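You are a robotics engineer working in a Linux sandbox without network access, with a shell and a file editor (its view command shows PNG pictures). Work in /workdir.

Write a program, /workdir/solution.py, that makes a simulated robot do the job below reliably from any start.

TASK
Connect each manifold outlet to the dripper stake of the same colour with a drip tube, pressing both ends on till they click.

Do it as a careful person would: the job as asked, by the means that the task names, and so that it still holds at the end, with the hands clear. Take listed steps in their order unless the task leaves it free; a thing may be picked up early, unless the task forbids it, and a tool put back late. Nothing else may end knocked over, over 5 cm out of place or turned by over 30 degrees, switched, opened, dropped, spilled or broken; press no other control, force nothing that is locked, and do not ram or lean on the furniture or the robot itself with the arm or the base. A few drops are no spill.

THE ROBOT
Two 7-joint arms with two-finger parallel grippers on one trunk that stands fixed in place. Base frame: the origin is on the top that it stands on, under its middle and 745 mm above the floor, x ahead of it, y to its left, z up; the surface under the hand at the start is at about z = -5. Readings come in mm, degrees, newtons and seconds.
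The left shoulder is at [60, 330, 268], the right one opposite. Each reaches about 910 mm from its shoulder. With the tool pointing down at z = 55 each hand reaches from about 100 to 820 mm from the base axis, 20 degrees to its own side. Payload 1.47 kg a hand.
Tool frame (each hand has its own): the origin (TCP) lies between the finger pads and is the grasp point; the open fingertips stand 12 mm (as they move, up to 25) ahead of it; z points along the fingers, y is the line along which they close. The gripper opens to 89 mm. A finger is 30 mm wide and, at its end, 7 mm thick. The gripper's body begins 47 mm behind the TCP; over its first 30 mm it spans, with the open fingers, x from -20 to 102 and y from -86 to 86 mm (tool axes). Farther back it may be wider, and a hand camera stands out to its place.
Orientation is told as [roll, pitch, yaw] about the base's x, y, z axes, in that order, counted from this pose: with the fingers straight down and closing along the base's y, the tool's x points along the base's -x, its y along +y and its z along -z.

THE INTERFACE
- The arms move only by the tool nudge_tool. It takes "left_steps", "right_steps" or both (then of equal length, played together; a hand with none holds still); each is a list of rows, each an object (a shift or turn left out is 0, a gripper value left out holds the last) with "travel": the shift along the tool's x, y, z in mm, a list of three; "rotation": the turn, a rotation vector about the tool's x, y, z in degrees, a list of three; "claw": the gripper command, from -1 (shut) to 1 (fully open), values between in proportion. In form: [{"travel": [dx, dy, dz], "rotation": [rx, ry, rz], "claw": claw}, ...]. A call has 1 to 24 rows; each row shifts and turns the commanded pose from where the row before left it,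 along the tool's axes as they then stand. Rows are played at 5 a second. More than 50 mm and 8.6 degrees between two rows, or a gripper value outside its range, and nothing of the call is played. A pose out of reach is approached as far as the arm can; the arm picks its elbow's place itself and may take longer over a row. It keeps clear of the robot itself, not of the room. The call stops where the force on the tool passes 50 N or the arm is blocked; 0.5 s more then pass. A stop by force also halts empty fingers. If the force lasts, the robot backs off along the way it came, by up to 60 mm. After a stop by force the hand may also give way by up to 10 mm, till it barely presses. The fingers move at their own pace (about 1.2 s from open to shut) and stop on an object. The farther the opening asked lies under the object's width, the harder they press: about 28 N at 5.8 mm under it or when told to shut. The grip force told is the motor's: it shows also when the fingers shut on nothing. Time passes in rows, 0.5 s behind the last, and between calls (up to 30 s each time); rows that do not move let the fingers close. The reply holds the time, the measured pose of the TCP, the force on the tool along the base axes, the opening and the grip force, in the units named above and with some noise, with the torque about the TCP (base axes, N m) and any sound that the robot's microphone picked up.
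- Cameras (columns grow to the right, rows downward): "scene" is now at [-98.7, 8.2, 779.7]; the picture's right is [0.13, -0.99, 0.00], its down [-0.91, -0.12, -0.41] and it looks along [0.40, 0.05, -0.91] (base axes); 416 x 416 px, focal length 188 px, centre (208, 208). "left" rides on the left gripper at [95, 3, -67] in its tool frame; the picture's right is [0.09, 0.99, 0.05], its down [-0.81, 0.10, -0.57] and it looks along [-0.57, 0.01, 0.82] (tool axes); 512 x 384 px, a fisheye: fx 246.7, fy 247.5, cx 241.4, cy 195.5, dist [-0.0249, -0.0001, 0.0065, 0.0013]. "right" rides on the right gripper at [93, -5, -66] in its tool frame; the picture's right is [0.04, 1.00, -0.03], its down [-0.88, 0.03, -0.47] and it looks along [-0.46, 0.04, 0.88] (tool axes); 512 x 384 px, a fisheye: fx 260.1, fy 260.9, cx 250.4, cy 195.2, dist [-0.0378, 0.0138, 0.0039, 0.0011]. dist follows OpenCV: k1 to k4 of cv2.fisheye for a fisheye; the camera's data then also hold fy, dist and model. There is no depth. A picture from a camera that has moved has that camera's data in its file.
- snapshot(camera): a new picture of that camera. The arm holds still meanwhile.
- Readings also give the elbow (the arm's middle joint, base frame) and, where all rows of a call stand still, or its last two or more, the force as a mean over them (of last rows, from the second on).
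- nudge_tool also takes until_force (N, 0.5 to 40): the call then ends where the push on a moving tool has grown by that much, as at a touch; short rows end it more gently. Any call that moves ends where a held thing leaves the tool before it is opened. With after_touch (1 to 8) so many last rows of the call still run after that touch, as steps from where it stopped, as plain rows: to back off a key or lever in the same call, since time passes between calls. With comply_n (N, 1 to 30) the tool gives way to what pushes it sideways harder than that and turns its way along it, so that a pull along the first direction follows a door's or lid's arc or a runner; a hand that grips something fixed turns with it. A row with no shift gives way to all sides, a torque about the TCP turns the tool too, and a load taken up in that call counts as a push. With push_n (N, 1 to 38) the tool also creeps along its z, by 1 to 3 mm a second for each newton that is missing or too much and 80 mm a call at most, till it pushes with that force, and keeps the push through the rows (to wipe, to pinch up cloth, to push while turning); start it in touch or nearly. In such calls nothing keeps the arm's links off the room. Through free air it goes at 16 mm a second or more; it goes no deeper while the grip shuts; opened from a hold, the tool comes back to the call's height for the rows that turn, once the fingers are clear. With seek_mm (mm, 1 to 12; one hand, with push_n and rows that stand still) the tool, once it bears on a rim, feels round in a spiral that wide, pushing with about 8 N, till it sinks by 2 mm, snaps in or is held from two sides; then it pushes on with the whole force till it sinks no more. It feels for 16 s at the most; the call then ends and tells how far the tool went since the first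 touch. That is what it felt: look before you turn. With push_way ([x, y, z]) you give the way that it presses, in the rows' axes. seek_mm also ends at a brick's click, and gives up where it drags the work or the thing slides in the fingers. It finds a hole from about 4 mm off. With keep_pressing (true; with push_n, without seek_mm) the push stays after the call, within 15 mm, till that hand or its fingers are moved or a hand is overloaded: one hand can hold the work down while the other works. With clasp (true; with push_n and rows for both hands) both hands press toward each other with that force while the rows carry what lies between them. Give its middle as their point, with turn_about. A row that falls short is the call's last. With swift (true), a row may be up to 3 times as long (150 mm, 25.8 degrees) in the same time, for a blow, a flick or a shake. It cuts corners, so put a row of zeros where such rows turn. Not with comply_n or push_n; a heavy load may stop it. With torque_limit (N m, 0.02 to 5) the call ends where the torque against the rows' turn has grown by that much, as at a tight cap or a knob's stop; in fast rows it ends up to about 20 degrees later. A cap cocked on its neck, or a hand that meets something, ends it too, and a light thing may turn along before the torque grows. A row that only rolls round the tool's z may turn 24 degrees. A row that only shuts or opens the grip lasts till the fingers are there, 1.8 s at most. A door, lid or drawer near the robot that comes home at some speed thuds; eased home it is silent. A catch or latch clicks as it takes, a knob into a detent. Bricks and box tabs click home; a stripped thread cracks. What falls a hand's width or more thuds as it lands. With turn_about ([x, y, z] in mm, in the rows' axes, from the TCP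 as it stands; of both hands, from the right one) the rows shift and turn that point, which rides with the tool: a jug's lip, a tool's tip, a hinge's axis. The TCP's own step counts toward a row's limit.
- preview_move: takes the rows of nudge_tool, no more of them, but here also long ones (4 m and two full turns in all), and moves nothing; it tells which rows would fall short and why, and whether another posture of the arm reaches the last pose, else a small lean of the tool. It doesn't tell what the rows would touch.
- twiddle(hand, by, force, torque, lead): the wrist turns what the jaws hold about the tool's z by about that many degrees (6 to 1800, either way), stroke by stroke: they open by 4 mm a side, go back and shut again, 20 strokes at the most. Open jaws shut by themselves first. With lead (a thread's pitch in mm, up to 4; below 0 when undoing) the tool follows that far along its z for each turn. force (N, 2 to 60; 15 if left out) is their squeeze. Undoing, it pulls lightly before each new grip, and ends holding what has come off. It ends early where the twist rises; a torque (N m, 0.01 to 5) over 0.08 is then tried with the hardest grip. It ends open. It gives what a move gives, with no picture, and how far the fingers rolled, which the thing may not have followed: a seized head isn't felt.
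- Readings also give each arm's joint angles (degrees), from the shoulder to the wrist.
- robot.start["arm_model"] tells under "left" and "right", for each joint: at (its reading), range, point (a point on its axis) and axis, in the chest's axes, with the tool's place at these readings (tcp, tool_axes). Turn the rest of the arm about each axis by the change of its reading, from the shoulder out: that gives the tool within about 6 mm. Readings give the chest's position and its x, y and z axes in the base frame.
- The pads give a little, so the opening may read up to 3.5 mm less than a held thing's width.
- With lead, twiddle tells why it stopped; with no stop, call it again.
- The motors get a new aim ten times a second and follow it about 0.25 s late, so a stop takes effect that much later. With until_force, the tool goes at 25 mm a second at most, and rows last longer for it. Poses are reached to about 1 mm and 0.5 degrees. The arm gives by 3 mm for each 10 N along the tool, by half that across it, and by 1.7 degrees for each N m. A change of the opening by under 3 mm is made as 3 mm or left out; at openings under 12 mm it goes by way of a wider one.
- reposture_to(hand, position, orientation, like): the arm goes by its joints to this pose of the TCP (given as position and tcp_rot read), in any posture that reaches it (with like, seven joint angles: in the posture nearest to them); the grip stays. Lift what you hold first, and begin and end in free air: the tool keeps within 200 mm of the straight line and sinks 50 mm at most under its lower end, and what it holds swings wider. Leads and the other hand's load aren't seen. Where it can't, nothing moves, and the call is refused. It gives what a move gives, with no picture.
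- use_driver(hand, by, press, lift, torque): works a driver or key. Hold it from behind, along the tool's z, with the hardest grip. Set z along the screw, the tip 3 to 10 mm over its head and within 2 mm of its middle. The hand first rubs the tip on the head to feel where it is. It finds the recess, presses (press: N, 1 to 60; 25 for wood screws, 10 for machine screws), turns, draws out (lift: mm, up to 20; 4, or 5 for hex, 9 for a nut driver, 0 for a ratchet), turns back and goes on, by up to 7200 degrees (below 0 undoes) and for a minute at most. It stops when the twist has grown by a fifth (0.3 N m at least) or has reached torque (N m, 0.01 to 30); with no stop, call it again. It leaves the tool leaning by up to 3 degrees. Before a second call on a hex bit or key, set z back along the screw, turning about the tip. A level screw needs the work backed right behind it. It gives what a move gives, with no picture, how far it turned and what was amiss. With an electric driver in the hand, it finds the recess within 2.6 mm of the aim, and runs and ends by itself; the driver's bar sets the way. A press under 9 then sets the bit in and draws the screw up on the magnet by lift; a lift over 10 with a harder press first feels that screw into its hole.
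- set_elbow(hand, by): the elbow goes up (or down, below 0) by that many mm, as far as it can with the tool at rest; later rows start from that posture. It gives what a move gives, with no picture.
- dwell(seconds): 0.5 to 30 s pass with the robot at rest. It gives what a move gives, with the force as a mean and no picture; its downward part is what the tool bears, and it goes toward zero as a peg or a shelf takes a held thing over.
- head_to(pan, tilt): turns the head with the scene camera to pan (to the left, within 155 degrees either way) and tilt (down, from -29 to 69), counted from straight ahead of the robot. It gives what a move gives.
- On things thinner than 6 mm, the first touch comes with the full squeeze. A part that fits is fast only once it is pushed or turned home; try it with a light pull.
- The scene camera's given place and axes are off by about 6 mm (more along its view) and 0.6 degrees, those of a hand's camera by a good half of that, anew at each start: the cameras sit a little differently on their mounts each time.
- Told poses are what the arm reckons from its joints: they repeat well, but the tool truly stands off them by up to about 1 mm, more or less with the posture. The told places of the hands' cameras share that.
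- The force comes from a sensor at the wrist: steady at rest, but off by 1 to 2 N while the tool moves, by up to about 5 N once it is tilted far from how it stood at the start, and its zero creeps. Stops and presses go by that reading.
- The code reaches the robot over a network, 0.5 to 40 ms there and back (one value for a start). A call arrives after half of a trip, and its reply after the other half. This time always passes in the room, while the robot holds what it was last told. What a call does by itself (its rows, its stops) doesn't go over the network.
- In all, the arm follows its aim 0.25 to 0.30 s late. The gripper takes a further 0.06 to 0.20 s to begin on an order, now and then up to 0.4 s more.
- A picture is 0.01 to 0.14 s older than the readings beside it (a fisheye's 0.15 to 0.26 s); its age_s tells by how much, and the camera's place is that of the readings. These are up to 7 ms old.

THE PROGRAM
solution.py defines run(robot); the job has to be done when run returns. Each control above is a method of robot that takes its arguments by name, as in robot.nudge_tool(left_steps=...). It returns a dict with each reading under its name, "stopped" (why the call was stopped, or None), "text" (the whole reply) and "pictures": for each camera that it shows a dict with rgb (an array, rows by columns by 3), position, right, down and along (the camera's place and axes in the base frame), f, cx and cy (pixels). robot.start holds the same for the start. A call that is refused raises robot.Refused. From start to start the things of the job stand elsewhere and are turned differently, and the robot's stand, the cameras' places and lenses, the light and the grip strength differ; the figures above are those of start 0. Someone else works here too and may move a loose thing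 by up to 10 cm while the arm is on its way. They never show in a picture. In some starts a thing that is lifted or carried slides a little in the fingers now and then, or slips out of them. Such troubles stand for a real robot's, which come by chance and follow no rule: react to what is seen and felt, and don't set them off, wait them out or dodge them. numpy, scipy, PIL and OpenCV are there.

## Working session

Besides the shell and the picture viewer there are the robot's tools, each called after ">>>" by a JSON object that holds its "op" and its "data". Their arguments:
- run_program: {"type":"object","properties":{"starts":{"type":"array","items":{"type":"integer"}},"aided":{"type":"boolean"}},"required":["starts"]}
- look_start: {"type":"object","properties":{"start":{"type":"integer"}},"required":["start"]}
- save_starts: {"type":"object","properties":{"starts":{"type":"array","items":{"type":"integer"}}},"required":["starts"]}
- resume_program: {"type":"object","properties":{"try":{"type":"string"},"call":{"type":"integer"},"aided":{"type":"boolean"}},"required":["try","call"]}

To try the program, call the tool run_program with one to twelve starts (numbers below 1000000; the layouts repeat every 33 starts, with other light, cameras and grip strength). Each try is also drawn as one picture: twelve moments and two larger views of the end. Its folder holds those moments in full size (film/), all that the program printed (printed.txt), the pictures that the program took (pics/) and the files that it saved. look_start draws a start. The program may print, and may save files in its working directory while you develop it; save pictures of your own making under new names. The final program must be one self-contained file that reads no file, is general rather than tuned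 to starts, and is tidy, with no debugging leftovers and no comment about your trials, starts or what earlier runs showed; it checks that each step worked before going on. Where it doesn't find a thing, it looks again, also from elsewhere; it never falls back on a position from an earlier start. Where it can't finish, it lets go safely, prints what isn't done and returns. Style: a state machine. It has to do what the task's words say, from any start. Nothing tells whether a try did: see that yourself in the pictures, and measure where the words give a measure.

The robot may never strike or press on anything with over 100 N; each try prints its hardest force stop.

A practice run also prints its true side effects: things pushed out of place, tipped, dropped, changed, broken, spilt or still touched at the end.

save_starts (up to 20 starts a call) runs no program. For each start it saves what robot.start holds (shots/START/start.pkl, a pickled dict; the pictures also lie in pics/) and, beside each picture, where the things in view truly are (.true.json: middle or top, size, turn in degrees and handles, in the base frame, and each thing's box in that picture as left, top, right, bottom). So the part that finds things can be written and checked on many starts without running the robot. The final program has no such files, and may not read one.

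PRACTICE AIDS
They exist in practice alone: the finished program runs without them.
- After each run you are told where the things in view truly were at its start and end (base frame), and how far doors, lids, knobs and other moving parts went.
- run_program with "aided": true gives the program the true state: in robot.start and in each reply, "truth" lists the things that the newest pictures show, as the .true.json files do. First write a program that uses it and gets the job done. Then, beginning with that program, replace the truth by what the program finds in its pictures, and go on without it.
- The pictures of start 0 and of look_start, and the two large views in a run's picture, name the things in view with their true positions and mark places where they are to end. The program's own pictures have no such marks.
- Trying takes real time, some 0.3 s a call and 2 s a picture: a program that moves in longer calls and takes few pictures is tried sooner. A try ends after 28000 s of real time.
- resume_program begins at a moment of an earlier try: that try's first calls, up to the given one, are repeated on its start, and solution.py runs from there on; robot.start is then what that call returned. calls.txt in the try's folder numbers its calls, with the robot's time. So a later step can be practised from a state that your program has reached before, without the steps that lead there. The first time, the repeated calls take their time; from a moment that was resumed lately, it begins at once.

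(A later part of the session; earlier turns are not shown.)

```bash
cd /workdir && cat src/f_job.py
```

```text
# ---------------------------------------------------------------- the state machine

SETBACKS_PER_TUBE = 24
MISSES_PER_PICK = 3
STOPS_IN_A_ROW = 5
OUTLOOKS = np.array([(0, 0, 0), (-110, -40, 0), (170, -150, 0), (-40, 130, 0), (-60, -190, 20)])


class Job:
    """Each state is a method that does one step, checks it and returns the next state."""

    def __init__(self, robot):
        self.arms = Arms(robot)
        self.bench = None
        self.partners = None        # for each stake, its outlet
        self.stances = None         # for each stake, the ways to stand at it and at its outlet
        self.stance = None          # the one in use
        self.joined = set()
        self.pick = None
        self.tried = []             # earlier picks, which are not repeated while there are others
        self.hanging = None         # where the tube's free connector is expected
        self.misses = 0             # setbacks since a hand last took a connector
        self.grips = {}             # by hand: the held connector in the tool's frame
        self.mountable = set()      # hands whose grip is fit for mounting
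        self.snapped = set()        # hands whose end of the tube is on its port
        self.protrusion = {}        # by hand, as measured before mounting
        self.tare = {}              # by hand: the load on the tool before it touches
        self.setbacks = 0

    def run(self):
        state = self.survey
        while state:
            note(self, state.__name__)  # dbg
            try:
                state = state()
            except (Trouble, self.arms.robot.Refused) as trouble:
                print(f"{state.__name__}: {trouble}")
                self.setbacks += 1
                state = self.finish if state == self.give_up else self.recover

    # ---- moves and checks that several states share

    def park_pose(self, hand):
        side = SIDE[hand]
        y = side * max(side * self.bench.origin[1] + 350.0, 150.0)
        return tool_pose([390.0, y, self.bench.z + CLEAR_HEIGHT], 0.0, -10.0)

    def elsewhere(self):
        """A shift that gives a new viewpoint after each setback."""
        return 25.0 * min(self.setbacks, 1) * toward(130.0 * self.setbacks)

    def raised(self, pose, height=CLEAR_HEIGHT):
        return pose._replace(p=at_height(pose.p, max(pose.p[2], self.bench.z + height)))

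    def rise(self, hand):
        """Lifts a hand clear of the tubes; where it catches on one, it backs away and tries again."""
        arms = self.arms
        for _ in range(3):
            now = arms.pose(hand)
            if now.p[2] > self.bench.z + 245.0 or not arms.touch(hand, self.raised(now, 255.0), step=5.0):
                break
            print('# caught', hand, now.p, arms.pose(hand).p)  # dbg
            arms.move(hand, now, shifted(now, 40.0 * toward(now.yaw)), step=10.0, must_arrive=False)
        arms.move(hand, self.raised(arms.pose(hand)), must_arrive=False)
        now = arms.pose(hand)
        if now.p[2] < self.bench.z + 280.0:
            arms.move(hand, self.raised(tool_pose(now.p + [50.0, 0.0, 0.0], now.yaw)), must_arrive=False)

    def park(self, *hands):
        arms = self.arms
        for hand in sorted(hands, key=lambda hand: arms.pose(hand).p[0]):
            arms.move(hand, self.raised(arms.pose(hand)), must_arrive=False)
            if not arms.reposture(hand, self.park_pose(hand)):
                print('reposture refused', hand)  # dbg
                arms.move(hand, self.park_pose(hand), must_arrive=False)
                arms.reposture(hand, self.park_pose(hand))

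    def back_out(self, hand):
        """A hand lets go of what it holds, backs out from under the tubes and rises."""
        arms = self.arms
        arms.set_jaws(hand, np.clip(arms.opening(hand), 32.0, 89.0))
        self.forget_grip(hand)
        now = arms.pose(hand)
        back = at_height(-now.R[:, 2], max(-now.R[2, 2], 0.7))
        way = [shifted(now, 45.0 * back)]
        for by, straighter in product((160.0, 120.0, 80.0), (0.0, 0.4, 0.8)):
            far = shifted(now, by * back)
            far = between(far, tool_pose(far.p, far.yaw), straighter)
            if arms.reaches({hand: way + [far]}):
                way.append(far)
                break
        print('back', hand, round(norm(way[-1].p - now.p)), round(angle_between(way[-1].R[:, 2], -UP)))  # dbg
        if now.p[2] < self.bench.z + 290.0:
            if arms.stops[hand] != 2:           # where backing out was stopped too, the way is straight up
                arms.move(hand, *way, step=20.0, must_arrive=False)
            self.rise(hand)

    def withdraw(self, *hands):
        """The farther hand backs out first; after a setback it is the other way round."""
        for hand in sorted(hands, key=lambda hand: self.arms.pose(hand).p[0], reverse=self.setbacks % 2 == 0):
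            self.back_out(hand)
        self.park(*hands)

    def grip_at_port(self, hand):
        """A hand goes to its port and shuts; tells whether it holds a connector there."""
        arms = self.arms
        pose = mount_pose(self.stance.ends[hand])
        near = backed_off(pose, 60.0)
        arms.move(hand, self.raised(tool_pose(near.p + 60.0 * self.bench.v, pose.yaw)), self.raised(near, 265.0), near,
                  step=30.0, opening=32.0)
        arms.move_exactly(hand, pose)
        self.tare[hand], self.protrusion[hand] = arms.load(hand), 0.0
        arms.set_jaws(hand, 0.0)
        return arms.holds(hand, MOUNT_GRIP)

    def forget_grip(self, hand):
        self.grips.pop(hand, None)
        self.mountable.discard(hand)

    def check_grips(self):
        for hand, grip in self.grips.items():
            if not self.arms.holds(hand, grip):
                raise Trouble(f"the {hand} hand has lost its connector")

    def go_on_with_one_hand(self):
        self.check_grips()
        return self.hold_out if self.misses < MISSES_PER_PICK else self.lay_down

    def reachable_paths(self, stance, poses, lead_in=False):
        """Mounting paths from these poses that both arms can follow, with room to press; or None."""
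        for head_start in (0.0, 0.5, 1.0):
            paths = mounting_paths(self.bench, stance, poses, head_start)
            if self.arms.reaches({hand: [poses[hand]] * lead_in + path[:2]
                                  + [shifted(path[-1], -30.0 * UP), backed_off(path[-1], 30.0)]
                                  for hand, path in paths.items()}):
                return paths
        return None

    def mouth_yaw(self, hand, grip, stance):
        """Where a held connector points while the other end changes hands.

        For the last change it points to the robot, as at its outlet, so that the tube is not twisted.
        """
        if hand == stance.stake_hand or grip is not MOUNT_GRIP:
            return self.bench.yaw + SIDE[hand] * 90.0
        _, hanging = next(holding_poses(self.bench, hand, grip, 0.0))
        ahead = heading(hanging - SHOULDER[hand])
        return np.clip(self.bench.yaw + 180.0 * np.sign(stance.ends[hand].yaw), ahead - 165.0, ahead + 165.0)

    def mouth_height(self, hand):
        centre = in_base(self.arms.pose(hand), MOUNT_GRIP.centre)
        return centre[2] - BODY_HALF - self.protrusion[hand] - self.stance.ends[hand].top[2]

    # ---- states: getting to know the bench

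    def survey(self):
        arms = self.arms
        for hand in sorted(HANDS, key=lambda hand: -abs(arms.pose(hand).p[1])):
            arms.reposture(hand, tool_pose([340.0, 260.0 * SIDE[hand], 330.0], 0.0))
        for x, y in product((300.0, 400.0), (150.0, 330.0)):
            place = np.array([x, y, 330.0]) + np.abs(self.elsewhere())
            arms.move_together({hand: [tool_pose(place * [1, SIDE[hand], 1], 0.0)] for hand in HANDS}, opening=89.0)
            for hand in HANDS:
                tops = find_ports(arms.look(hand))
                if tops is not None:
                    self.bench = Bench(tops)
                    return self.measure_ports
        raise Trouble("the outlets and stakes are not to be seen")

    def measure_ports(self):
        arms, views, colours = self.arms, {}, {}
        self.park(*HANDS)
        for hand in HANDS:
            side, elsewhere = SIDE[hand], self.elsewhere()
            arms.move(hand, tool_pose(self.bench.point(0.0, -20.0, 290.0) + elsewhere, self.bench.yaw))
            views[hand] = [arms.look(hand)]
            tops = find_ports(views[hand][0])
            if tops is None:
                raise Trouble("the outlets and stakes are not where they seemed")
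            bench = self.bench = Bench(tops)
            colours[hand] = [collar_colour(views[hand][0], top) for top in tops]
            for u, v, height, yaw, lean in ((110, -60, 200, 75, 35), (0, 0, 215, 0, 30),
                                            (10, -60, 180, -90, -30), (0, -100, 200, -160, 30)):
                pose = tool_pose(bench.point(side * u, v, height) + elsewhere, bench.yaw + side * yaw, lean)
                if arms.reaches({hand: [pose]}):
                    arms.move(hand, pose, must_arrive=False)
                    views[hand].append(arms.look(hand))
            self.park(hand)
        tops, scatter = adjust_ports(views, tops, colours)
        self.partners, mismatch = pair_by_colour(colours)
        print('ports', [len(v) for v in views.values()], round(scatter, 2), round(mismatch, 3), self.partners, Bench(tops).origin, round(Bench(tops).yaw))  # dbg
        if scatter > 0.8 or mismatch > 0.12 or norm(unevenness(tops)).max() > 3.0:
            for mounting in arms.mounting.values():
                mounting[:] = 0.0
            raise Trouble("the collars do not fit the pictures")
        self.bench = Bench(tops)
        self.stances = [possible_stances(self.bench, self.partners, stake) for stake in range(PAIRS)]
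        return self.find_tube

    # ---- states: fetching a tube

    def next_stance(self, connectors):
        """The first stance of the best plan that the arms can carry out."""
        leftward = sum(np.sign(self.bench.local(connector.centre)[0]) for connector in connectors)
        while True:
            plan = best_order(self.stances, self.joined, "left" if leftward >= 0 else "right")
            stance = next((stance for stance in plan if not stance.previewed), None)
            if stance is None:
                print('plan', *(f'{s.stake}{s.stake_hand[0]}{s.ends[s.stake_hand].yaw - self.bench.yaw:+.0f}{s.ends[OTHER[s.stake_hand]].yaw - self.bench.yaw:+.0f}/{s.cost:.0f}+{s.clashes[[*self.joined, *(t.stake for t in plan[:i])]].sum():.0f}' for i, s in enumerate(plan)))  # dbg
                return plan[0]
            taker, holder = stance.stake_hand, OTHER[stance.stake_hand]
            pose, hanging = list(holding_poses(self.bench, holder, MOUNT_GRIP,
                                               self.mouth_yaw(holder, MOUNT_GRIP, stance)))[-1]
            poses = {holder: pose, taker: tool_pose(hanging, self.bench.yaw + SIDE[taker] * 90.0, LEAN)}
            stance.previewed = True
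            if not self.reachable_paths(stance, poses, lead_in=True):
                print('  no', stance.stake, taker[0], *(round(e.yaw - self.bench.yaw) for e in stance.ends.values()), [why(l[2]['text']) for l in self.arms.robot.log[-3:]])  # dbg
                stance.cost += 1000.0

    def choose_pick(self, picks):
        """Settles on the first of these picks that is in reach; tells whether there is one."""
        for pick in picks[:100]:
            pose = pick_pose(self.bench, pick.target, pick.yaw, pick.lean)
            if self.arms.reaches({pick.hand: [self.raised(pose, 240.0), shifted(pose, -8.0 * UP)]}):
                self.pick = pick
                return True
        return False

    def find_tube(self):
        """Looks for the loose tubes, from elsewhere if need be, and chooses one."""
        arms, bench = self.arms, self.bench
        connectors, stretches = [], []
        outlooks = np.roll(OUTLOOKS, -(self.setbacks // 5), axis=0)
        for outlook, good_enough in zip(outlooks, (15.0, 0.0, -15.0, -30.0, -np.inf)):
            for hand in HANDS:
                pose = shifted(self.park_pose(hand), outlook * [1, SIDE[hand], 1] + self.elsewhere())
                if outlook.any() and arms.reaches({hand: [pose]}):
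                    arms.move(hand, pose)
                view = arms.look(hand)
                for connector in lying_connectors(view, bench, view.p, 440.0, lenient=self.setbacks % 3 == 2):
                    if all(norm(connector.centre - known.centre) > 14.0 for known in connectors):
                        connectors.append(connector)
                        stretches += lying_stretches(view, bench, connector.centre - 70.0 * connector.mouth, 50.0)
            if outlook.any():
                self.park(*HANDS)
            self.stance = self.next_stance(connectors)
            print('seen', len(connectors), len(stretches))  # dbg
            targets = connectors + narrow_gaps(connectors) + stretches
            picks = possible_picks(bench, targets, self.stance.stake_hand, self.tried)
            if self.choose_pick([pick for pick in picks if pick.merit > good_enough]):
                return self.approach
        raise Trouble("no loose tube is to be had")

    def approach(self):
        """The hand goes over the chosen tube, and chooses its grip anew by what it sees from there."""
        arms, bench, planned = self.arms, self.bench, self.pick
        hand, pose = planned.hand, pick_pose(bench, planned.target, planned.yaw, planned.lean)
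        self.tried.append(planned)
        arms.move(hand, self.raised(pose, 240.0), shifted(pose, 90.0 * UP), opening=60.0)
        view = arms.look(hand)
        palette = Palette(view, bench)
        connectors = lying_connectors(view, bench, pose.p, 150.0, lenient=True)
        targets = connectors + narrow_gaps(connectors) + lying_stretches(view, bench, pose.p, 130.0)
        picks = [pick for pick in possible_picks(bench, targets, hand, self.tried[:-1])
                 if pick.hand == hand and norm(pick.target.centre - planned.target.centre) < 130.0
                 and not any(map(palette.connector_at, finger_spots(pick)))]
        picks.sort(key=lambda pick: 0.1 * abs(pick.yaw - planned.yaw) - pick.merit
                   + 0.2 * norm(pick.target.centre - planned.target.centre))
        if not self.choose_pick(picks):
            raise Trouble("the tube is not to be had where it was seen")
        self.tried[-1] = self.pick
        print('pick', hand, self.pick.target.centre, self.pick.target.radius, *np.round(self.pick[2:]), 'moved', round(norm(self.pick.target.centre - planned.target.centre)), round(self.pick.yaw - planned.yaw), check(self, self.pick.target))  # dbg
        return self.grasp if self.pick.target.radius else self.part

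    def descend(self, opening):
        """The picking hand feels its way down; returns the height at which it met something."""
        arms = self.arms
        hand, target, yaw, lean, *_ = self.pick
< truncated lines 279-347 >
..., why(arms.robot.log[-1][2]['text']))  # dbg
        arms.move(holder, *path, step=30.0)
        if self.misses:
            arms.shake(holder)
        self.check_grips()
        return self.take

    def take(self):
        """The empty hand finds the hanging connector and grips it for mounting."""
        arms, bench = self.arms, self.bench
        holder, = self.grips
        hand, views = OTHER[holder], []
        outward = bench.yaw + SIDE[hand] * 90.0
        for yaw in outward + SIDE[hand] * np.array([-12.0, 24.0]):
            arms.move(hand, tool_pose(self.hanging + 118.0 * toward(yaw) + 130.0 * UP, yaw, LEAN),
                      opening=89.0, must_arrive=False)
            views.append(arms.look(hand))
        connector = hanging_connector(views, self.hanging)
        print('hang', holder[0], 'M' * (holder in self.mountable) + 'SO'[holder != self.stance.stake_hand], bench.local(connector.centre) - bench.local(self.hanging), 100 * bench.axes @ connector.mouth, round(connector.score, 2), check(self, connector))  # dbg
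        if connector.score < 0.09:
            raise Trouble("the hanging connector is not to be seen")
        for righted, swing in product((0.0, 0.5), (0.0, -20.0, 20.0, -40.0, 40.0, 60.0)):
            yaw = outward + SIDE[hand] * swing
            pose = taking_pose(connector, yaw, righted)
            if keeps_clear(bench, pose) and arms.reaches({hand: [backed_off(pose, 110.0), backed_off(pose, -5.0)]}):
                break
            print('  no take', round(yaw), keeps_clear(bench, pose) and why(arms.robot.log[-1][2]['text']))  # dbg
        else:
            raise Trouble("the hanging connector is out of reach")
        arms.move(hand, backed_off(pose, 110.0), backed_off(pose, 40.0), step=25.0, opening=64.0)
        connector = fit_connector(views + [arms.look(hand)], connector, 2.0)
        print('    refit', round(connector.score, 2), check(self, connector))  # dbg
        if connector.score < 0.05:
            raise Trouble("the hanging connector is not where it was seen")
        arms.move_exactly(hand, taking_pose(connector, yaw, righted))
        arms.set_jaws(hand, 0.0)
        self.grips[hand] = MOUNT_GRIP
        arms.look(holder); arms.look(hand); print('     held', arms.opening(hand), check_grip(self, hand))  # dbg
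        self.check_grips()
        self.misses = 0
        self.mountable = self.mountable | {hand} if hand == self.stance.stake_hand else {hand}
        if holder in self.mountable:
            return self.bring
        kinked = self.grips[holder] is not MOUNT_GRIP and 35.0 < connector.centre[2] - self.hanging[2] < 80.0
        return self.straighten if kinked else self.let_go

    def straighten(self):
        """Draws a kink out of the tube with a light pull between the hands."""
        arms = self.arms
        hand, = self.mountable
        outward = self.bench.yaw + SIDE[hand] * 90.0
        held = in_base(arms.pose(OTHER[hand]), self.grips[OTHER[hand]].centre)
        way = unit(toward(outward) - 0.45 * UP)
        slack, taut = (carrying_pose(hand, MOUNT_GRIP, held + length * way, outward, 10.0) for length in (260.0, 350.0))
        arms.move(hand, slack, step=25.0)
        arms.touch(hand, taut, step=4.0)
        print('# straightened', round(norm(in_base(arms.pose(hand), MOUNT_GRIP.centre) - held)))  # dbg
        arms.move(hand, slack, step=25.0)
        self.check_grips()
        return self.let_go

    def let_go(self):
        """The hand whose grip is not fit for mounting lets its end of the tube hang."""
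        arms = self.arms
        holder, = self.mountable
        hand = OTHER[holder]
        away = SIDE[holder] * self.bench.u
        arms.move(holder, self.raised(shifted(arms.pose(holder), 40.0 * away), 220.0), must_arrive=False)
        arms.set_jaws(hand, 60.0)
        self.forget_grip(hand)
        arms.move(hand, shifted(backed_off(arms.pose(hand), 25.0), -70.0 * away), must_arrive=False)
        return self.go_on_with_one_hand()

    # ---- states: mounting

    def bring(self):
        """Both hands take their connectors to just over the ports."""
        arms, planned = self.arms, self.stance
        poses = {hand: arms.pose(hand) for hand in HANDS}
        alike = [stance for stance in self.stances[planned.stake] if stance.stake_hand == planned.stake_hand
                 and all(abs(stance.ends[hand].yaw - planned.ends[hand].yaw) < 65.0 for hand in HANDS)]
        alike.sort(key=lambda stance: stance.cost + stance.clashes[list(self.joined)].sum())
        for stance in alike:
            paths = self.reachable_paths(stance, poses)
            if paths:
                self.stance = stance
                break
            print('  no bring', *(round(e.yaw - self.bench.yaw) for e in stance.ends.values()), [why(l[2]['text']) for l in self.arms.robot.log[-3:]])  # dbg
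        else:
            planned.cost += 1000.0
            self.misses = MISSES_PER_PICK
            raise Trouble("the ports are out of reach")
        arms.move_together({hand: path[:-1] for hand, path in paths.items()}, step=30.0)
        arms.move_together({hand: path[-1:] for hand, path in paths.items()}, step=10.0)
        self.check_grips()
        return self.seat

    def fitting_hand(self):
        """The outlet's end is fitted first."""
        hand = self.stance.stake_hand
        return hand if self.snapped else OTHER[hand]

    def seat(self):
        """A connector is set down lightly at one spot after another, till it sinks onto its barb."""
        arms, hand = self.arms, self.fitting_hand()
        self.mountable.discard(hand)            # if this fails, the grip is not to be trusted
        self.protrusion[hand] = protrusion(arms.look(hand))
        if abs(self.protrusion[hand]) > 3.0:    # a grey thing behind it may mislead: look against another background
            now = arms.pose(hand)
            arms.move(hand, shifted(now, 30.0 * UP), step=15.0, must_arrive=False)
            self.protrusion[hand] = min(self.protrusion[hand], protrusion(arms.look(hand)), key=abs)
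        print('over', hand, round(self.stance.ends[hand].yaw - self.bench.yaw), self.protrusion[hand], check_grip(self, hand))  # dbg
        if not -5.5 < self.protrusion[hand] < 10.5:
            raise Trouble("the connector has slid in the jaws")
        above = mount_pose(self.stance.ends[hand], BARB + 6.0 + self.protrusion[hand])
        arms.move(hand, self.raised(above, arms.pose(hand).p[2] - self.bench.z), above, step=15.0)
        arms.sounds["click"] = 0
        rim = BARB
        for spot in probing_spots(above.yaw):
            start = shifted(above, spot)
            arms.move_exactly(hand, start)
            self.tare[hand] = arms.load(hand)
            arms.touch(hand, shifted(start, -(BARB + 6.0) * UP))
            h0, t0 = self.mouth_height(hand), arms.readings['time']  # dbg
            rim = max(rim, self.mouth_height(hand))
            self.push(hand, 11.0, 5)
            self.check_grips()
            now = arms.pose(hand)
            print('seat', hand, round(norm(spot)), round(h0, 1), round(self.mouth_height(hand), 1), np.array([toward(now.yaw), now.R[:, 1]]) @ (now.p - above.p), round(arms.readings['time'] - t0), arms.readings.get('heard') or '', *TRACE); TRACE.clear()  # dbg
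            if arms.sounds["click"] or 2.6 < rim - self.mouth_height(hand) < 9.5:
                return self.press
            arms.move(hand, now._replace(p=at_height(now.p, above.p[2] + 4.0)), step=5.0, must_arrive=False)
        raise Trouble("the connector did not find its barb")

    def push(self, hand, newtons, steps):
        """Brings the push on a connector to that force; a sound or a loose connector ends it early."""
        arms, start, sounds = self.arms, self.mouth_height(hand), self.arms.sounds.copy()
        for _ in range(steps):
            force = arms.push(hand, newtons, self.tare[hand], self.stance.ends[hand].top + 8.0 * UP)
            TRACE.append(f'{force[2]:.0f}/{self.mouth_height(hand):.1f}/{angle_between(arms.pose(hand).R[:, 2], -UP) - LEAN:.0f}')  # dbg
            settled = norm(force - newtons * UP) < 2.0 if newtons > 10.0 else force[2] < newtons + 1.5
            if settled or arms.sounds != sounds or not min(start, -3.5) <= self.mouth_height(hand) < start + 3.0:
                break

    def press(self):
        """Presses the connector till it clicks, tries it with a light pull and presses it right home."""
        hand, sounds = self.fitting_hand(), self.arms.sounds
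        for newtons, steps in ((37.0, 18), (5.0, 10), (39.0, 18), (5.0, 10), (43.0, 18)):
            if not sounds["click"] and self.mouth_height(hand) > -3.5:
                self.push(hand, newtons, steps)
        home = self.mouth_height(hand)
        TRACE.append('snap' * sounds['click'])  # dbg
        self.push(hand, -3.0, 14)
        if not sounds["click"] or self.mouth_height(hand) > home + 2.5:
            print('press', hand, *TRACE); TRACE.clear()  # dbg
            raise Trouble("the connector did not click on")
        self.snapped.add(hand)
        self.push(hand, 28.0, 5)
        self.push(hand, 4.0, 10)
        print('press', hand, *TRACE); TRACE.clear()  # dbg
        if len(self.snapped) == 2:
            return self.release
        if self.stance.crowded:
            self.back_out(hand)
        return self.seat

    def release(self):
        self.withdraw(*HANDS)
        return self.inspect

    def inspect(self):
        """Looks whether both ends have stayed on; where it is in doubt, a hand feels for the connector."""
        palettes = [Palette(self.arms.look(hand), self.bench) for hand in HANDS]
        for hand, end in self.stance.ends.items():
            if not any(palette.connector_at(end.top + np.outer((14, 19, 24, 29), UP)) for palette in palettes):
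                print('# doubt', hand)  # dbg
                if not self.grip_at_port(hand):
                    self.snapped.discard(hand)
                    raise Trouble("a connector has come off again")
                self.withdraw(hand)
        self.joined.add(self.stance.stake)
        self.snapped, self.setbacks = set(), 0
        print('joined', self.stance.stake, dict(self.arms.sounds))  # dbg
        return self.find_tube if len(self.joined) < PAIRS else self.finish

    # ---- states: after a setback

    def recover(self):
        """Clears the empty hands away and goes on from what the others still hold."""
        arms = self.arms
        if self.setbacks > SETBACKS_PER_TUBE or sum(arms.stops.values()) > STOPS_IN_A_ROW:
            return self.give_up
        if self.stances is None:
            return self.survey
        if len(self.snapped) == 2:
            return self.release
        arms.rest(1.0)
        empty = [hand for hand in HANDS if hand not in self.grips or not arms.holds(hand, self.grips[hand])]
        if empty:
            self.withdraw(*empty)
        if self.snapped:
            return self.seat if self.mountable - self.snapped else self.pull_off
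        self.misses += 1
        return self.take_back if self.grips else self.find_tube

    def pull_off(self):
        """Takes the one fitted end off again, so that the other can be gripped anew."""
        arms = self.arms
        hand, = self.snapped
        if hand not in self.grips:
            if not self.grip_at_port(hand):
                self.snapped.clear()
                raise Trouble("the fitted connector is gone")
            self.grips[hand] = MOUNT_GRIP
        for pull in range(6, 44, 4):
            self.check_grips()
            self.push(hand, -pull, 2)
            if self.mouth_height(hand) > 5.0:
                print('pull', *TRACE); TRACE.clear()  # dbg
                self.snapped.clear()
                return self.take_back
        raise Trouble("the connector does not come off")

    def take_back(self):
        """Lifts the tube clear and takes it over the strip, where the hands can change their grips."""
        arms, bench = self.arms, self.bench
        height = 280.0 if len(self.grips) == 2 else 400.0
        poses = {hand: self.raised(arms.pose(hand), height) for hand in self.grips}
        middle = np.mean([pose.p for pose in poses.values()], axis=0)
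        if bench.local(middle)[1] < 60.0:
            u = bench.ahead + 110.0 * sum(SIDE[hand] for hand in poses)
            way = at_height(bench.point(u, 140.0, 0.0) - middle, 0.0)
            for by in (0.0 * way, way):
                arms.move_together({hand: [shifted(pose, by)] for hand, pose in poses.items()},
                                   step=25.0, must_arrive=False)
        if len(self.grips) == 1:
            return self.go_on_with_one_hand()
        self.check_grips()
        self.stance.cost += 20.0
        if len(self.mountable) == 2 and self.misses < MISSES_PER_PICK:
            return self.bring
        if len(self.mountable) != 1:
            self.mountable = {self.stance.stake_hand}
        return self.let_go

    def lay_down(self):
        """Lays the tube out on the bare strip with its ends apart, to be picked up afresh."""
        arms, bench = self.arms, self.bench
        (hand, grip), = self.grips.items()
        self.park(OTHER[hand])
        if self.misses > MISSES_PER_PICK:
            self.park(hand)
        mouth_yaw = bench.yaw + SIDE[hand] * 90.0
        places = [bench.point(bench.ahead + SIDE[hand] * along, v, height) for along, v, height
                  in ((0, 170, 290), (10, STRIP, 210), (150, STRIP, 50), (150, STRIP, grip.radius + 3))]
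        for most_lean in (LEAN, 30.0, 15.0, 0.0):
            path = [carrying_pose(hand, grip, place, mouth_yaw, most_lean) for place in places]
            if arms.reaches({hand: path}):
                break
        arms.move(hand, *path[:-1], step=25.0)
        arms.touch(hand, path[-1])
        arms.set_jaws(hand, 45.0)
        self.forget_grip(hand)
        print('# laid', hand, grip.radius, round(steepness(grip)), most_lean)  # dbg
        arms.move(hand, shifted(arms.pose(hand), 40.0 * toward(mouth_yaw) + 25.0 * UP), must_arrive=False)
        self.tried.append(self.pick._replace(target=grip._replace(centre=places[-1])))      # the other end is next
        self.setbacks += 1
        return self.recover

    def give_up(self):
        """Lays down a tube that is only held, and takes the hands away."""
        self.misses = MISSES_PER_PICK
        state = self.take_back
        while self.grips and not self.snapped:
            state = state()
        if self.bench:
            self.withdraw(*HANDS)
        return self.finish

    def finish(self):
        for hand in list(self.grips):
            self.arms.set_jaws(hand, 40.0)
        for stake in sorted(set(range(PAIRS)) - self.joined):
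            print(f"Not done: stake {stake + 1} from the left is not connected to its outlet.")
        if len(self.joined) == PAIRS:
            print("Each outlet is connected to its stake.")


def run(robot):
    Job(robot).run()
```

```bash
cd /workdir && sed -n 272,352p src/f_job.py
```

```text
        print('pick', hand, self.pick.target.centre, self.pick.target.radius, *np.round(self.pick[2:]), 'moved', round(norm(self.pick.target.centre - planned.target.centre)), round(self.pick.yaw - planned.yaw), check(self, self.pick.target))  # dbg
        return self.grasp if self.pick.target.radius else self.part

    def descend(self, opening):
        """The picking hand feels its way down; returns the height at which it met something."""
        arms = self.arms
        hand, target, yaw, lean, *_ = self.pick
        now, pose = arms.pose(hand), pick_pose(self.bench, target, yaw, lean)
        if turn_needed(now, pose) > 30.0 or norm((now.p - pose.p)[:2]) > 30.0:
            arms.move(hand, self.raised(now, 200.0), self.raised(pose, 200.0))
        arms.move(hand, shifted(pose, 70.0 * UP), shifted(pose, 22.0 * UP), step=25.0, opening=opening)
        arms.touch(hand, shifted(pose, -6.0 * UP), step=1.5)
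        return arms.pose(hand).p[2] - pose.p[2]

    def part(self):
        """The shut fingers come down between two connectors and open, which rolls these apart."""
        self.descend(0.0)
        self.arms.set_jaws(self.pick.hand, self.pick.opening)
        print('# parted', self.pick.hand, self.pick.target.centre, self.pick.lean)  # dbg
        self.setbacks += 1
        return self.recover

    def grasp(self):
        arms = self.arms
        hand, target, *_ = self.pick
        if self.descend(self.pick.opening) > 8.0:
            raise Trouble("the fingers met something above the bench")
        arms.move(hand, shifted(arms.pose(hand), 0.3 * target.radius * UP))
        arms.set_jaws(hand, 0.0)
        if not arms.holds(hand, target):
            raise Trouble("the jaws missed the tube")
        now = arms.pose(hand)
        self.grips = {hand: target._replace(centre=(target.centre - now.p) @ now.R, mouth=target.mouth @ now.R)}
        self.misses = 0 if target.radius == BODY_RADIUS else MISSES_PER_PICK
        return self.carry

    def carry(self):
        """Lifts the tube and takes it round the end of the planter."""
        arms, bench = self.arms, self.bench
        (hand, grip), = self.grips.items()
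        now = arms.pose(hand)
        u, v, _ = bench.local(now.p)
        goal, _ = next(holding_poses(bench, hand, grip, self.mouth_yaw(hand, grip, self.stance)))
        arms.move(hand, shifted(now, 60.0 * UP), self.raised(now, 200.0), step=35.0)
        if v < 150.0 and SIDE[hand] * u < 0.0:
            return self.take_back
        path = []
        for share, corner in [(0.4, min(v, 60.0))] * int(v < 150.0) + [(0.8, 170.0)]:
            place = bench.point(SIDE[hand] * 290.0, corner, CLEAR_HEIGHT + 20.0)
            place[0] = np.clip(place[0], 280.0, 550.0)
            path.append(tool_pose(place, now.yaw + share * (goal.yaw - now.yaw)))
        arms.move(hand, *path, step=35.0)
        return self.go_on_with_one_hand()

    # ---- states: changing hands

    def hold_out(self):
        """The empty hand waits aside while the other holds the tube so that its far connector hangs free."""
        arms, bench = self.arms, self.bench
        (holder, grip), = self.grips.items()
        taker = OTHER[holder]
        mouth_yaw = self.mouth_yaw(holder, grip, self.stance)
        change = np.sign(mouth_yaw) * (35.0 if abs(mouth_yaw) < 120.0 else 12.0) * (self.setbacks % 3)
        options = [way for yaw in (mouth_yaw - change, mouth_yaw) for way in holding_poses(bench, holder, grip, yaw)]
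        del options[:max(2 * self.misses - 1, 0)]       # after a miss the tube is held differently
        outward = bench.yaw + SIDE[taker] * 90.0
        waiting = at_height(options[-1][1] + 250.0 * toward(outward), bench.z + CLEAR_HEIGHT)
        arms.move(taker, tool_pose(waiting, np.clip(arms.pose(taker).yaw, -140.0, 140.0)),
                  tool_pose(waiting, outward), must_arrive=False)
        for pose, self.hanging in options:
            turning = at_height(options[-1][1], bench.z + CLEAR_HEIGHT)
            yaws = (arms.pose(holder).yaw, pose.yaw)
            path = [tool_pose(turning, yaw) for yaw in yaws if np.ptp(yaws) > 90.0] + [pose]
            if arms.reaches({holder: path}):
                break
            print('  no hold', holder, pose.p, round(pose.yaw), why(arms.robot.log[-1][2]['text']))  # dbg
        arms.move(holder, *path, step=30.0)
        if self.misses:
            arms.shake(holder)
        self.check_grips()
        return self.take
```

```bash
cd /workdir && cat src/d_arms.py src/e_grips.py
```

```text
# ---------------------------------------------------------------- the arms

GIVE = np.array([0.6, 0.6, 0.3])        # mm that an arm yields per newton, along the tool's axes


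class Trouble(Exception):
    """A step did not work."""


def claw(opening):
    return opening / 44.5 - 1.0


class Arms:
    """Moves the hands to poses in the base frame and keeps the latest readings."""

    def __init__(self, robot):
        self.robot = robot
        self.readings = robot.start
        self.sounds = Counter()
        self.stops = Counter()          # by hand: how many of its latest moves were stopped in a row
        self.mounting = {hand: np.zeros(6) for hand in HANDS}
        self.winding = {hand: SIDE[hand] * robot.start[hand + "_joint angles"][6] for hand in HANDS}

    def take_in(self, reply):
        self.readings = reply
        heard = str(reply.get("heard")).replace("snap", "click")
        self.sounds.update(sound for sound in ("click", "pop") if sound in heard)

    def pose(self, hand):
        p = np.array(self.readings[hand + "_position"], float)
        R = Rotation.from_euler("xyz", self.readings[hand + "_tcp_rot"], degrees=True).as_matrix()
        R = R @ tool_axes(180.0)
        return Pose(p, R, yaw_and_swing(R, self.winding[hand])[0])

    def load(self, hand):
        """The force (N) and the torque (N mm) on the tool."""
        return np.array([self.readings[hand + "_ft_force"], self.readings[hand + "_torque"]]) * [[1.0], [1e3]]

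    def opening(self, hand):
        return self.readings[hand + "_opening"]

    def holds(self, hand, grip):
        return abs(self.opening(hand) - 2.0 * grip.radius) < 3.4 and self.readings[hand + "_gripper_force"] > 10.0

    def play(self, rows, **options):
        half_way = {hand: self.pose(hand).yaw - sum(row.get("rotation", UP * 0)[2] for row in hand_rows) / 2
                    for hand, hand_rows in rows.items()}
        self.take_in(self.robot.nudge_tool(**{hand + "_steps": rows[hand] for hand in rows}, **options))
        self.winding.update(half_way)
        return self.readings

    def rows_along(self, paths, step, turn_step=8.4):
        """Rows that take each hand through its poses, the hands keeping pace."""
        legs = {hand: list(zip([self.pose(hand)] + path, path)) for hand, path in paths.items()}
        rows = {hand: [] for hand in paths}
        for together in zip(*legs.values()):
            count = 1 + int(max(max(norm(b.p - a.p) / step, turn_needed(a, b) / turn_step)
                                for a, b in together))
            for hand, (a, b) in zip(legs, together):
                poses = [between(a, b, i / count) for i in range(count + 1)]
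                rows[hand] += [row_between(*pair) for pair in zip(poses, poses[1:])]
        return rows

    def reaches(self, paths):
        rows = self.rows_along(paths, 200.0, 45.0)
        reply = self.robot.preview_move(**{hand + "_steps": rows[hand][:24] for hand in paths})
        return "every row is in reach" in reply["text"]

    def move_together(self, paths, step=45.0, opening=None, must_arrive=True):
        rows = self.rows_along(paths, step)
        if opening is not None:
            for hand_rows in rows.values():
                hand_rows[0]["claw"] = claw(opening)
        for i in range(0, max(map(len, rows.values())), 24):
            reply = self.play({hand: hand_rows[i:i + 24] for hand, hand_rows in rows.items()})
            for hand in paths:
                self.stops[hand] = self.stops[hand] + 1 if reply["stopped"] else 0
            if reply["stopped"]:
                raise Trouble(reply["stopped"])
            if "out of reach" in reply["text"]:
                break
        for hand, path in paths.items():
            if must_arrive and not self.is_at(hand, path[-1]):
                raise Trouble(f"the {hand} hand fell short of {np.round(path[-1].p)}")

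    def is_at(self, hand, pose):
        now = self.pose(hand)
        return norm(now.p - pose.p) < 8.0 and norm(turn_vector(now.R.T @ pose.R)) < 5.0

    def move(self, hand, *path, **options):
        self.move_together({hand: list(path)}, **options)

    def move_exactly(self, hand, goal):
        before = self.load(hand)[0]
        for _ in range(3):
            self.move(hand, goal, step=12.0)
            if norm(self.pose(hand).p - goal.p) < 0.7:
                break
            if norm(self.load(hand)[0]) > norm(before) + 6.0:
                raise Trouble(f"the {hand} hand has met something")

    def touch(self, hand, goal, step=2.0):
        """Moves gently towards a pose; tells whether the hand met something on the way."""
        rows = self.rows_along({hand: [goal]}, step)[hand]
        return any(self.play({hand: rows[i:i + 24]}, until_force=4.0)["stopped"] for i in range(0, len(rows), 24))

    def shake(self, hand):
        """Frees the ends of a tube that have crossed."""
        self.play({hand: [{"travel": [0.0, y, 0.0]} for y in (40.0, -80.0, 80.0, -80.0, 40.0)]}, swift=True)

    def push(self, hand, newtons, tare, pivot):
        """A small step towards pushing straight down with that force, giving way to any other load."""
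        now = self.pose(hand)
        force, torque = self.load(hand) - tare
        missing = 0.75 * (force - newtons * UP)
        missing[2] = np.clip(missing[2], -7.0, 4.0)
        moment = (torque - np.cross(pivot - now.p, force)) @ now.R[:, 1]
        tilt = np.sign(moment) * np.clip((abs(moment) - 30.0 - abs(force[2])) / 45.0, 0.0, 2.5)
        lever = (pivot - now.p) @ now.R
        travel = GIVE * (missing @ now.R) + lever - turn([0.0, tilt, 0.0]) @ lever
        self.play({hand: [{"travel": travel.tolist(), "rotation": [0.0, float(tilt), 0.0]}]})
        return (self.load(hand) - tare)[0]

    def set_jaws(self, hand, opening):
        self.play({hand: [{"claw": claw(opening)}]})

    def rest(self, seconds):
        self.take_in(self.robot.dwell(seconds=seconds))

    def reposture(self, hand, goal):
        """Goes by the joints to a pose, with the elbow up and the wrist unwound; False if it can't."""
        swing = -SIDE[hand] * heading(goal.p - SHOULDER[hand])
        like = [swing, -20.0, 0.0, 120.0, 0.0, 80.0, SIDE[hand] * goal.yaw + swing]
        angles = Rotation.from_matrix(goal.R @ tool_axes(180.0).T).as_euler("xyz", degrees=True)
        try:
            self.take_in(self.robot.reposture_to(hand=hand, position=goal.p.tolist(),
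                                                 orientation=angles.tolist(), like=like))
        except self.robot.Refused:
            return False
        self.winding[hand] = goal.yaw
        if self.readings["stopped"]:
            raise Trouble(self.readings["stopped"])
        return True

    def look(self, hand):
        self.rest(0.5)                  # a picture is older than the pose that comes with it
        picture = self.robot.snapshot(camera=hand)["pictures"][hand]
        return View(picture, self.mounting[hand], self.pose(hand), self.opening(hand))


# ---------------------------------------------------------------- grips

LEAN = 45.0                             # between the tool and a connector held for mounting
MOUNT_GRIP = Connector(np.array([8.2, 0.0, 19.5]), turn([0.0, LEAN, 0.0]) @ UP)     # in the tool's frame
CLEAR_HEIGHT = 320.0                    # of the TCP over the bench, for travelling

Pick = namedtuple("Pick", "hand target yaw lean opening merit")


def gripper_points(opening):
    """Points on the gripper's hull, in the tool's frame."""
    half = opening / 2
    layers = [((-15, 0, 15), (half, half + 8), FINGERTIP), ((-15, 15), (half + 14,), 0.0),
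              ((-15, 15), (half + 38,), -30.0), ((-32, 32), (20, 55), -61.0),
              ((60, 102), (15,), -47.0), ((-57, 120), (20,), -85.0), ((-57, 50), (45,), -130.0)]
    return np.array([(x, side * y, z) for xs, ys, z in layers for x, y, side in product(xs, ys, (-1, 1))])


def in_base(pose, points):
    return pose.p + points @ pose.R.T


def backed_off(pose, by):
    return shifted(pose, -by * pose.R[:, 2])


def wrist_offset(hand, pose):
    """From the shoulder to the wrist, as seen from above."""
    return (backed_off(pose, 250.0).p - SHOULDER[hand])[:2]


def wound(hand, pose):
    """The same pose, with the yaw, give or take full turns, that the wrist reaches most easily."""
    ahead = heading(wrist_offset(hand, pose))
    return pose._replace(yaw=ahead + wrap(pose.yaw - ahead))


def pick_pose(bench, target, yaw, lean):
    """The pose with the fingertips at the bench top on both sides of a lying connector or stretch."""
    corner = np.array([15.0 * np.sign(lean), 0.0, FINGERTIP])
    place = target.centre + np.sign(lean) * min(12.0, 170.0 / max(abs(lean), 1.0)) * toward(yaw)
    return tool_pose(at_height(place, bench.z), yaw, lean, point=corner)


def finger_spots(pick):
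    """For each finger, points beside the target where it comes down."""
    along = pick.target.centre + np.outer((-12.0, -6.0, 0.0, 6.0, 12.0), pick.target.mouth)
    return [along + side * (pick.opening / 2 + 4.0) * np.cross(UP, pick.target.mouth) for side in (-1, 1)]


def finger_room(pose, opening, others):
    """How far the fingers stay from other connectors and the tubes' ends."""
    fingers = np.array(list(product(np.linspace(-15, 15, 5), np.outer((-1, 1), opening / 2 + np.array([0, 7.5])).flat,
                                    np.linspace(0.0, FINGERTIP, 4))))
    along = np.arange(-45.0, 11.0, 5.0)
    gaps = [norm(in_base(pose, fingers)[:, None] - other.centre - np.outer(along, other.mouth))
            - np.where(along < -16.0, TUBE_RADIUS, BODY_RADIUS) for other in others]
    return np.min(gaps, initial=np.inf)


def possible_picks(bench, targets, favoured_hand, tried):
    """Ways to pick up a tube that keep the gripper clear, the most promising first."""
    picks = []
    for seen, tailward, hand, flip in product(targets, (0.0, 8.0, 16.0), HANDS, (0.0, 180.0)):
        if tailward and (seen.radius == TUBE_RADIUS or bench.clearance(seen.centre) > 35.0):
            continue
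        target = seen._replace(centre=seen.centre - tailward * seen.mouth)
        others = [other for other in targets if other is not seen and other.radius == BODY_RADIUS
                  and norm(other.centre - target.centre) < 120.0]
        worth = 20.0 * target.score - 1.5 * tailward - 5.0 * (flip != 0.0) - 18.0 * (hand != favoured_hand)
        worth -= 40.0 * (SIDE[hand] * bench.local(target.centre)[0] < -100.0)
        ways = product((0.0, -18.0, 18.0, -32.0, 32.0, -45.0, -55.0), (38.0, 30.0, 25.0, 22.0))
        if target.radius == TUBE_RADIUS:
            worth -= 60.0                       # a grip on the tube itself may kink it
            ways = product((0.0, -18.0, 18.0), (20.0,))
        elif not target.radius:
            worth, others = worth - 48.0, []
            ways = product((0.0, -18.0, 18.0, -32.0, 32.0), (50.0,))
        for lean, opening in ways:
            pose = wound(hand, pick_pose(bench, target, heading(target.mouth) + flip, lean))
            wrist = wrist_offset(hand, pose)
            winding = abs(pose.yaw - heading(wrist))
            room = min(bench.clearance(in_base(pose, gripper_points(opening))).min(),
                       finger_room(pose, opening, others))
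            merit = worth + min(room, 16.0) + 1.2 * min(room, opening / 2 - target.radius)
            merit -= 0.008 * lean ** 2 + 0.2 * max(0.0, winding - 110.0)
            merit -= 0.4 * max(0.0, 220.0 - norm(wrist)) + 0.1 * max(0.0, norm(wrist) - 520.0)
            merit -= sum(15.0 + 10.0 * (old.hand == hand and abs(old.yaw - pose.yaw) < 30.0 and old.lean == lean)
                         for old in tried if norm(old.target.centre - target.centre) < 14.0)
            if room > 2.0 and winding < 172.0 and 130.0 < norm(wrist) < 780.0:
                picks.append(Pick(hand, target, pose.yaw, lean, opening, merit))
    return sorted(picks, key=lambda pick: -pick.merit)


def steepness(grip):
    """How steeply the tube leaves an upright tool."""
    return np.degrees(np.arcsin(grip.mouth[2]))


def carrying_pose(hand, grip, place, mouth_yaw, most_lean):
    """The pose that holds a connector at a place, as near to level as the lean allows."""
    lean = min(steepness(grip), most_lean)
    if grip.mouth[0] > 0:
        return tool_pose(place, mouth_yaw, -lean, point=grip.centre)
    return tool_pose(place, mouth_yaw - SIDE[hand] * 180.0, lean, point=grip.centre)


def holding_poses(bench, hand, grip, mouth_yaw):
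    """Ways to hold a tube out over the bare strip behind the planter, as (pose, where its end hangs)."""
    side = SIDE[hand]
    u = side * np.clip(110.0 - side * bench.point(0.0, STRIP, 0.0)[1], -70.0, 300.0)
    for farthest, most_lean in ((600.0, 25.0), (570.0, 25.0), (570.0, 12.0), (540.0, 12.0), (520.0, 0.0)):
        v = STRIP - np.clip(bench.point(u, STRIP, 0.0)[0] - farthest, 0.0, 65.0)
        hanging = bench.point(u, v, 140.0)
        held = hanging + 75.0 * toward(mouth_yaw) + (200.0 - 1.4 * max(steepness(grip) - most_lean, 0.0)) * UP
        yield carrying_pose(hand, grip, held, mouth_yaw, most_lean), hanging


def taking_pose(connector, yaw, righted):
    """The pose to grip a hanging connector; the share `righted` of its sideways tilt is left to the jaws."""
    sideways = toward(yaw + 90.0)
    way = connector.mouth - righted * (connector.mouth @ sideways) * sideways
    return tool_pose(connector.centre, yaw, LEAN, way, MOUNT_GRIP.centre)


def keeps_clear(bench, pose):
    """Whether an open gripper in this pose, and the wrist behind it, stay off the bench and its things."""
    hull = in_base(pose, gripper_points(64.0))
    wrist = in_base(pose, np.outer((-200.0, -280.0), UP))
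    return (bench.clearance(hull).min() > 5.0 and hull[:, 2].min() > bench.z + 15.0
            and bench.clearance(wrist).min() > 40.0 and angle_between(pose.R[:, 2], -UP) < 82.0)


def protrusion(view):
    """How much farther than meant a held connector stands out of the jaws, by the hand's own picture."""
    along = np.arange(-28.0, 36.1, 0.5)
    front = MOUNT_GRIP.centre + 7.0 * np.cross([0.0, 1.0, 0.0], MOUNT_GRIP.mouth)
    strip = front + along[:, None, None] * MOUNT_GRIP.mouth + np.outer((-4.0, 0.0, 4.0), (0.0, 1.0, 0.0))
    rgb = view.at(view.rgb, in_base(view.tool, strip))
    gap = colour_gap(rgb[4:], rgb[:-4]).mean(axis=1)
    shifts = np.arange(-8.0, 16.1, 0.5)
    ends, inside = (np.interp(shifts[:, None] + offsets, along[2:-2], gap / (gap + 0.25))
                    for offsets in ([-BODY_HALF, BODY_HALF], np.arange(-11.0, 11.1)))
    return shifts[np.argmax(ends.sum(axis=1) - inside.max(axis=1))]


# ---------------------------------------------------------------- where the hands stand to fit a tube

End = namedtuple("End", "top yaw")      # a port, and the yaw of the hand that serves it


@dataclass
class Stance:
    stake: int
    stake_hand: str
    ends: dict                          # an End for each hand
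    cost: float
    clashes: np.ndarray                 # added cost for each other tube, if that is fitted earlier
    crowded: bool                       # the hands would touch, so that they have to take turns
    previewed: bool = False


def mount_pose(end, height=0.0):
    """The pose that holds a connector upright, its mouth at a height over a collar."""
    return tool_pose(end.top + (height + BODY_HALF) * UP, end.yaw, LEAN, point=MOUNT_GRIP.centre)


def probing_spots(yaw):
    """Shifts at which to feel for a barb, most of them along the jaws, where a grip is least exact."""
    lattice = [2.8 * np.array([i + j / 2, 0.866 * j]) for i, j in product(range(-4, 5), range(-2, 3))]
    spots = sorted(lattice, key=lambda spot: norm(spot * [1.0, 1.6]))[:21]
    spots.insert(2, spots[0])           # the middle again, once the height of the rim is known
    return (np.array(spots) - [0.5, 0.0]) @ toward(yaw + np.array([0.0, 90.0]))


def ways_to_lean(bench, hand, top, best_yaw, swings, row_end):
    """(cost, End) for a hand at a port. Its camera hangs low, so it stays before the row or past its end."""
    for swing in swings:
        pose = wound(hand, mount_pose(End(top, bench.yaw + best_yaw + swing)))
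        camera = bench.local(top + 113.0 * toward(pose.yaw))
        gripper = top[:2] + np.outer((120.0, 190.0), toward(pose.yaw)[:2])
        own, other, mast = (norm(gripper - at[:2]) for at in (SHOULDER[hand], SHOULDER[OTHER[hand]], FEET[2]))
        cost = 0.4 * abs(swing) + max(0.0, 230.0 - own[-1]) + 0.5 * max(0.0, own[-1] - 520.0)
        cost += 0.6 * max(0.0, 230.0 - other.min()) + 0.4 * max(0.0, 60.0 - mast.min())
        if abs(camera[0]) > row_end[0] or camera[1] < row_end[1]:
            yield cost, End(top, pose.yaw)


def clashes(bench, partners, end):
    """How deep, seen from above, each fitted tube would reach into the gripper that serves a port."""
    offsets = np.linspace(bench.stakes, bench.outlets[partners], 12) - end.top
    along, across = offsets @ toward(end.yaw), offsets @ toward(end.yaw + 90.0)
    half_width = np.interp(along, (0.0, 8.0, 30.0, 55.0, 180.0, 200.0), (0.0, 30.0, 54.0, 63.0, 63.0, 0.0))
    return np.maximum(half_width - np.abs(across), 0.0).max(axis=0)


def possible_stances(bench, partners, stake):
    stances = []
    for hand in HANDS:
        side, top = SIDE[hand], bench.stakes[stake]
        at_stake = ways_to_lean(bench, hand, top, side * 108.0, side * np.array([0, -6, -20, -40]), (230, -20))
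        at_outlet = ways_to_lean(bench, OTHER[hand], bench.outlets[partners[stake]], 180.0,
                                 np.outer((10, 30, 50, 65, 80, 95, 110), (-1, 1)).ravel(), (150, -160))
        for (stake_cost, stake_end), (outlet_cost, outlet_end) in product(at_stake, at_outlet):
            cost = 2.0 * stake_cost + outlet_cost - 0.15 * side * bench.local(top)[0]
            depth = clashes(bench, partners, stake_end) + clashes(bench, partners, outlet_end)
            grippers = [in_base(mount_pose(end), np.outer(np.arange(-20.0, -250.0, -20.0), UP))
                        for end in (stake_end, outlet_end)]
            crowded = norm(grippers[0][:, None] - grippers[1]).min() < 118.0
            stances.append(Stance(stake, hand, {hand: stake_end, OTHER[hand]: outlet_end},
                                  cost + 40.0 * crowded, depth ** 2 / 15.0, crowded))
    return stances


def best_order(stances, joined, busier_hand):
    """The cheapest stances for the stakes not yet joined, in the order to take them."""
    @cache
    def rest(done):
        plans = []
        for stake in set(range(PAIRS)) - done:
            costs = [stance.cost + stance.clashes[list(done)].sum() + 8.0 * (stance.stake_hand != busier_hand)
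                     for stance in stances[stake]]
            cost, later = rest(done | {stake})
            plans.append((cost + min(costs), [stances[stake][np.argmin(costs)]] + later))
        return min(plans, key=lambda plan: plan[0], default=(0.0, []))

    return rest(frozenset(joined))[1]


def mounting_paths(bench, stance, poses, head_start):
    """For both hands, the way from these poses over the flowers and down to just over their ports."""
    goals = {hand: mount_pose(end, BARB + 16.0) for hand, end in stance.ends.items()}
    aside = np.mean([poses[hand].p - goals[hand].p for hand in HANDS], axis=0) @ bench.u
    paths = {}
    for hand, goal in goals.items():
        if stance.crowded and hand == stance.stake_hand:
            goal = shifted(goal, 45.0 * bench.v + 45.0 * UP + 30.0 * SIDE[hand] * bench.u)
        above = goal._replace(p=at_height(goal.p, bench.z + 265.0))
        yaw = poses[hand].yaw + head_start * (goal.yaw - poses[hand].yaw)
        behind = tool_pose(above.p + (1.0 - head_start) * aside * bench.u + 150.0 * bench.v, yaw, LEAN)
        paths[hand] = [behind, above, shifted(goal, 25.0 * UP), goal]
    return paths
```

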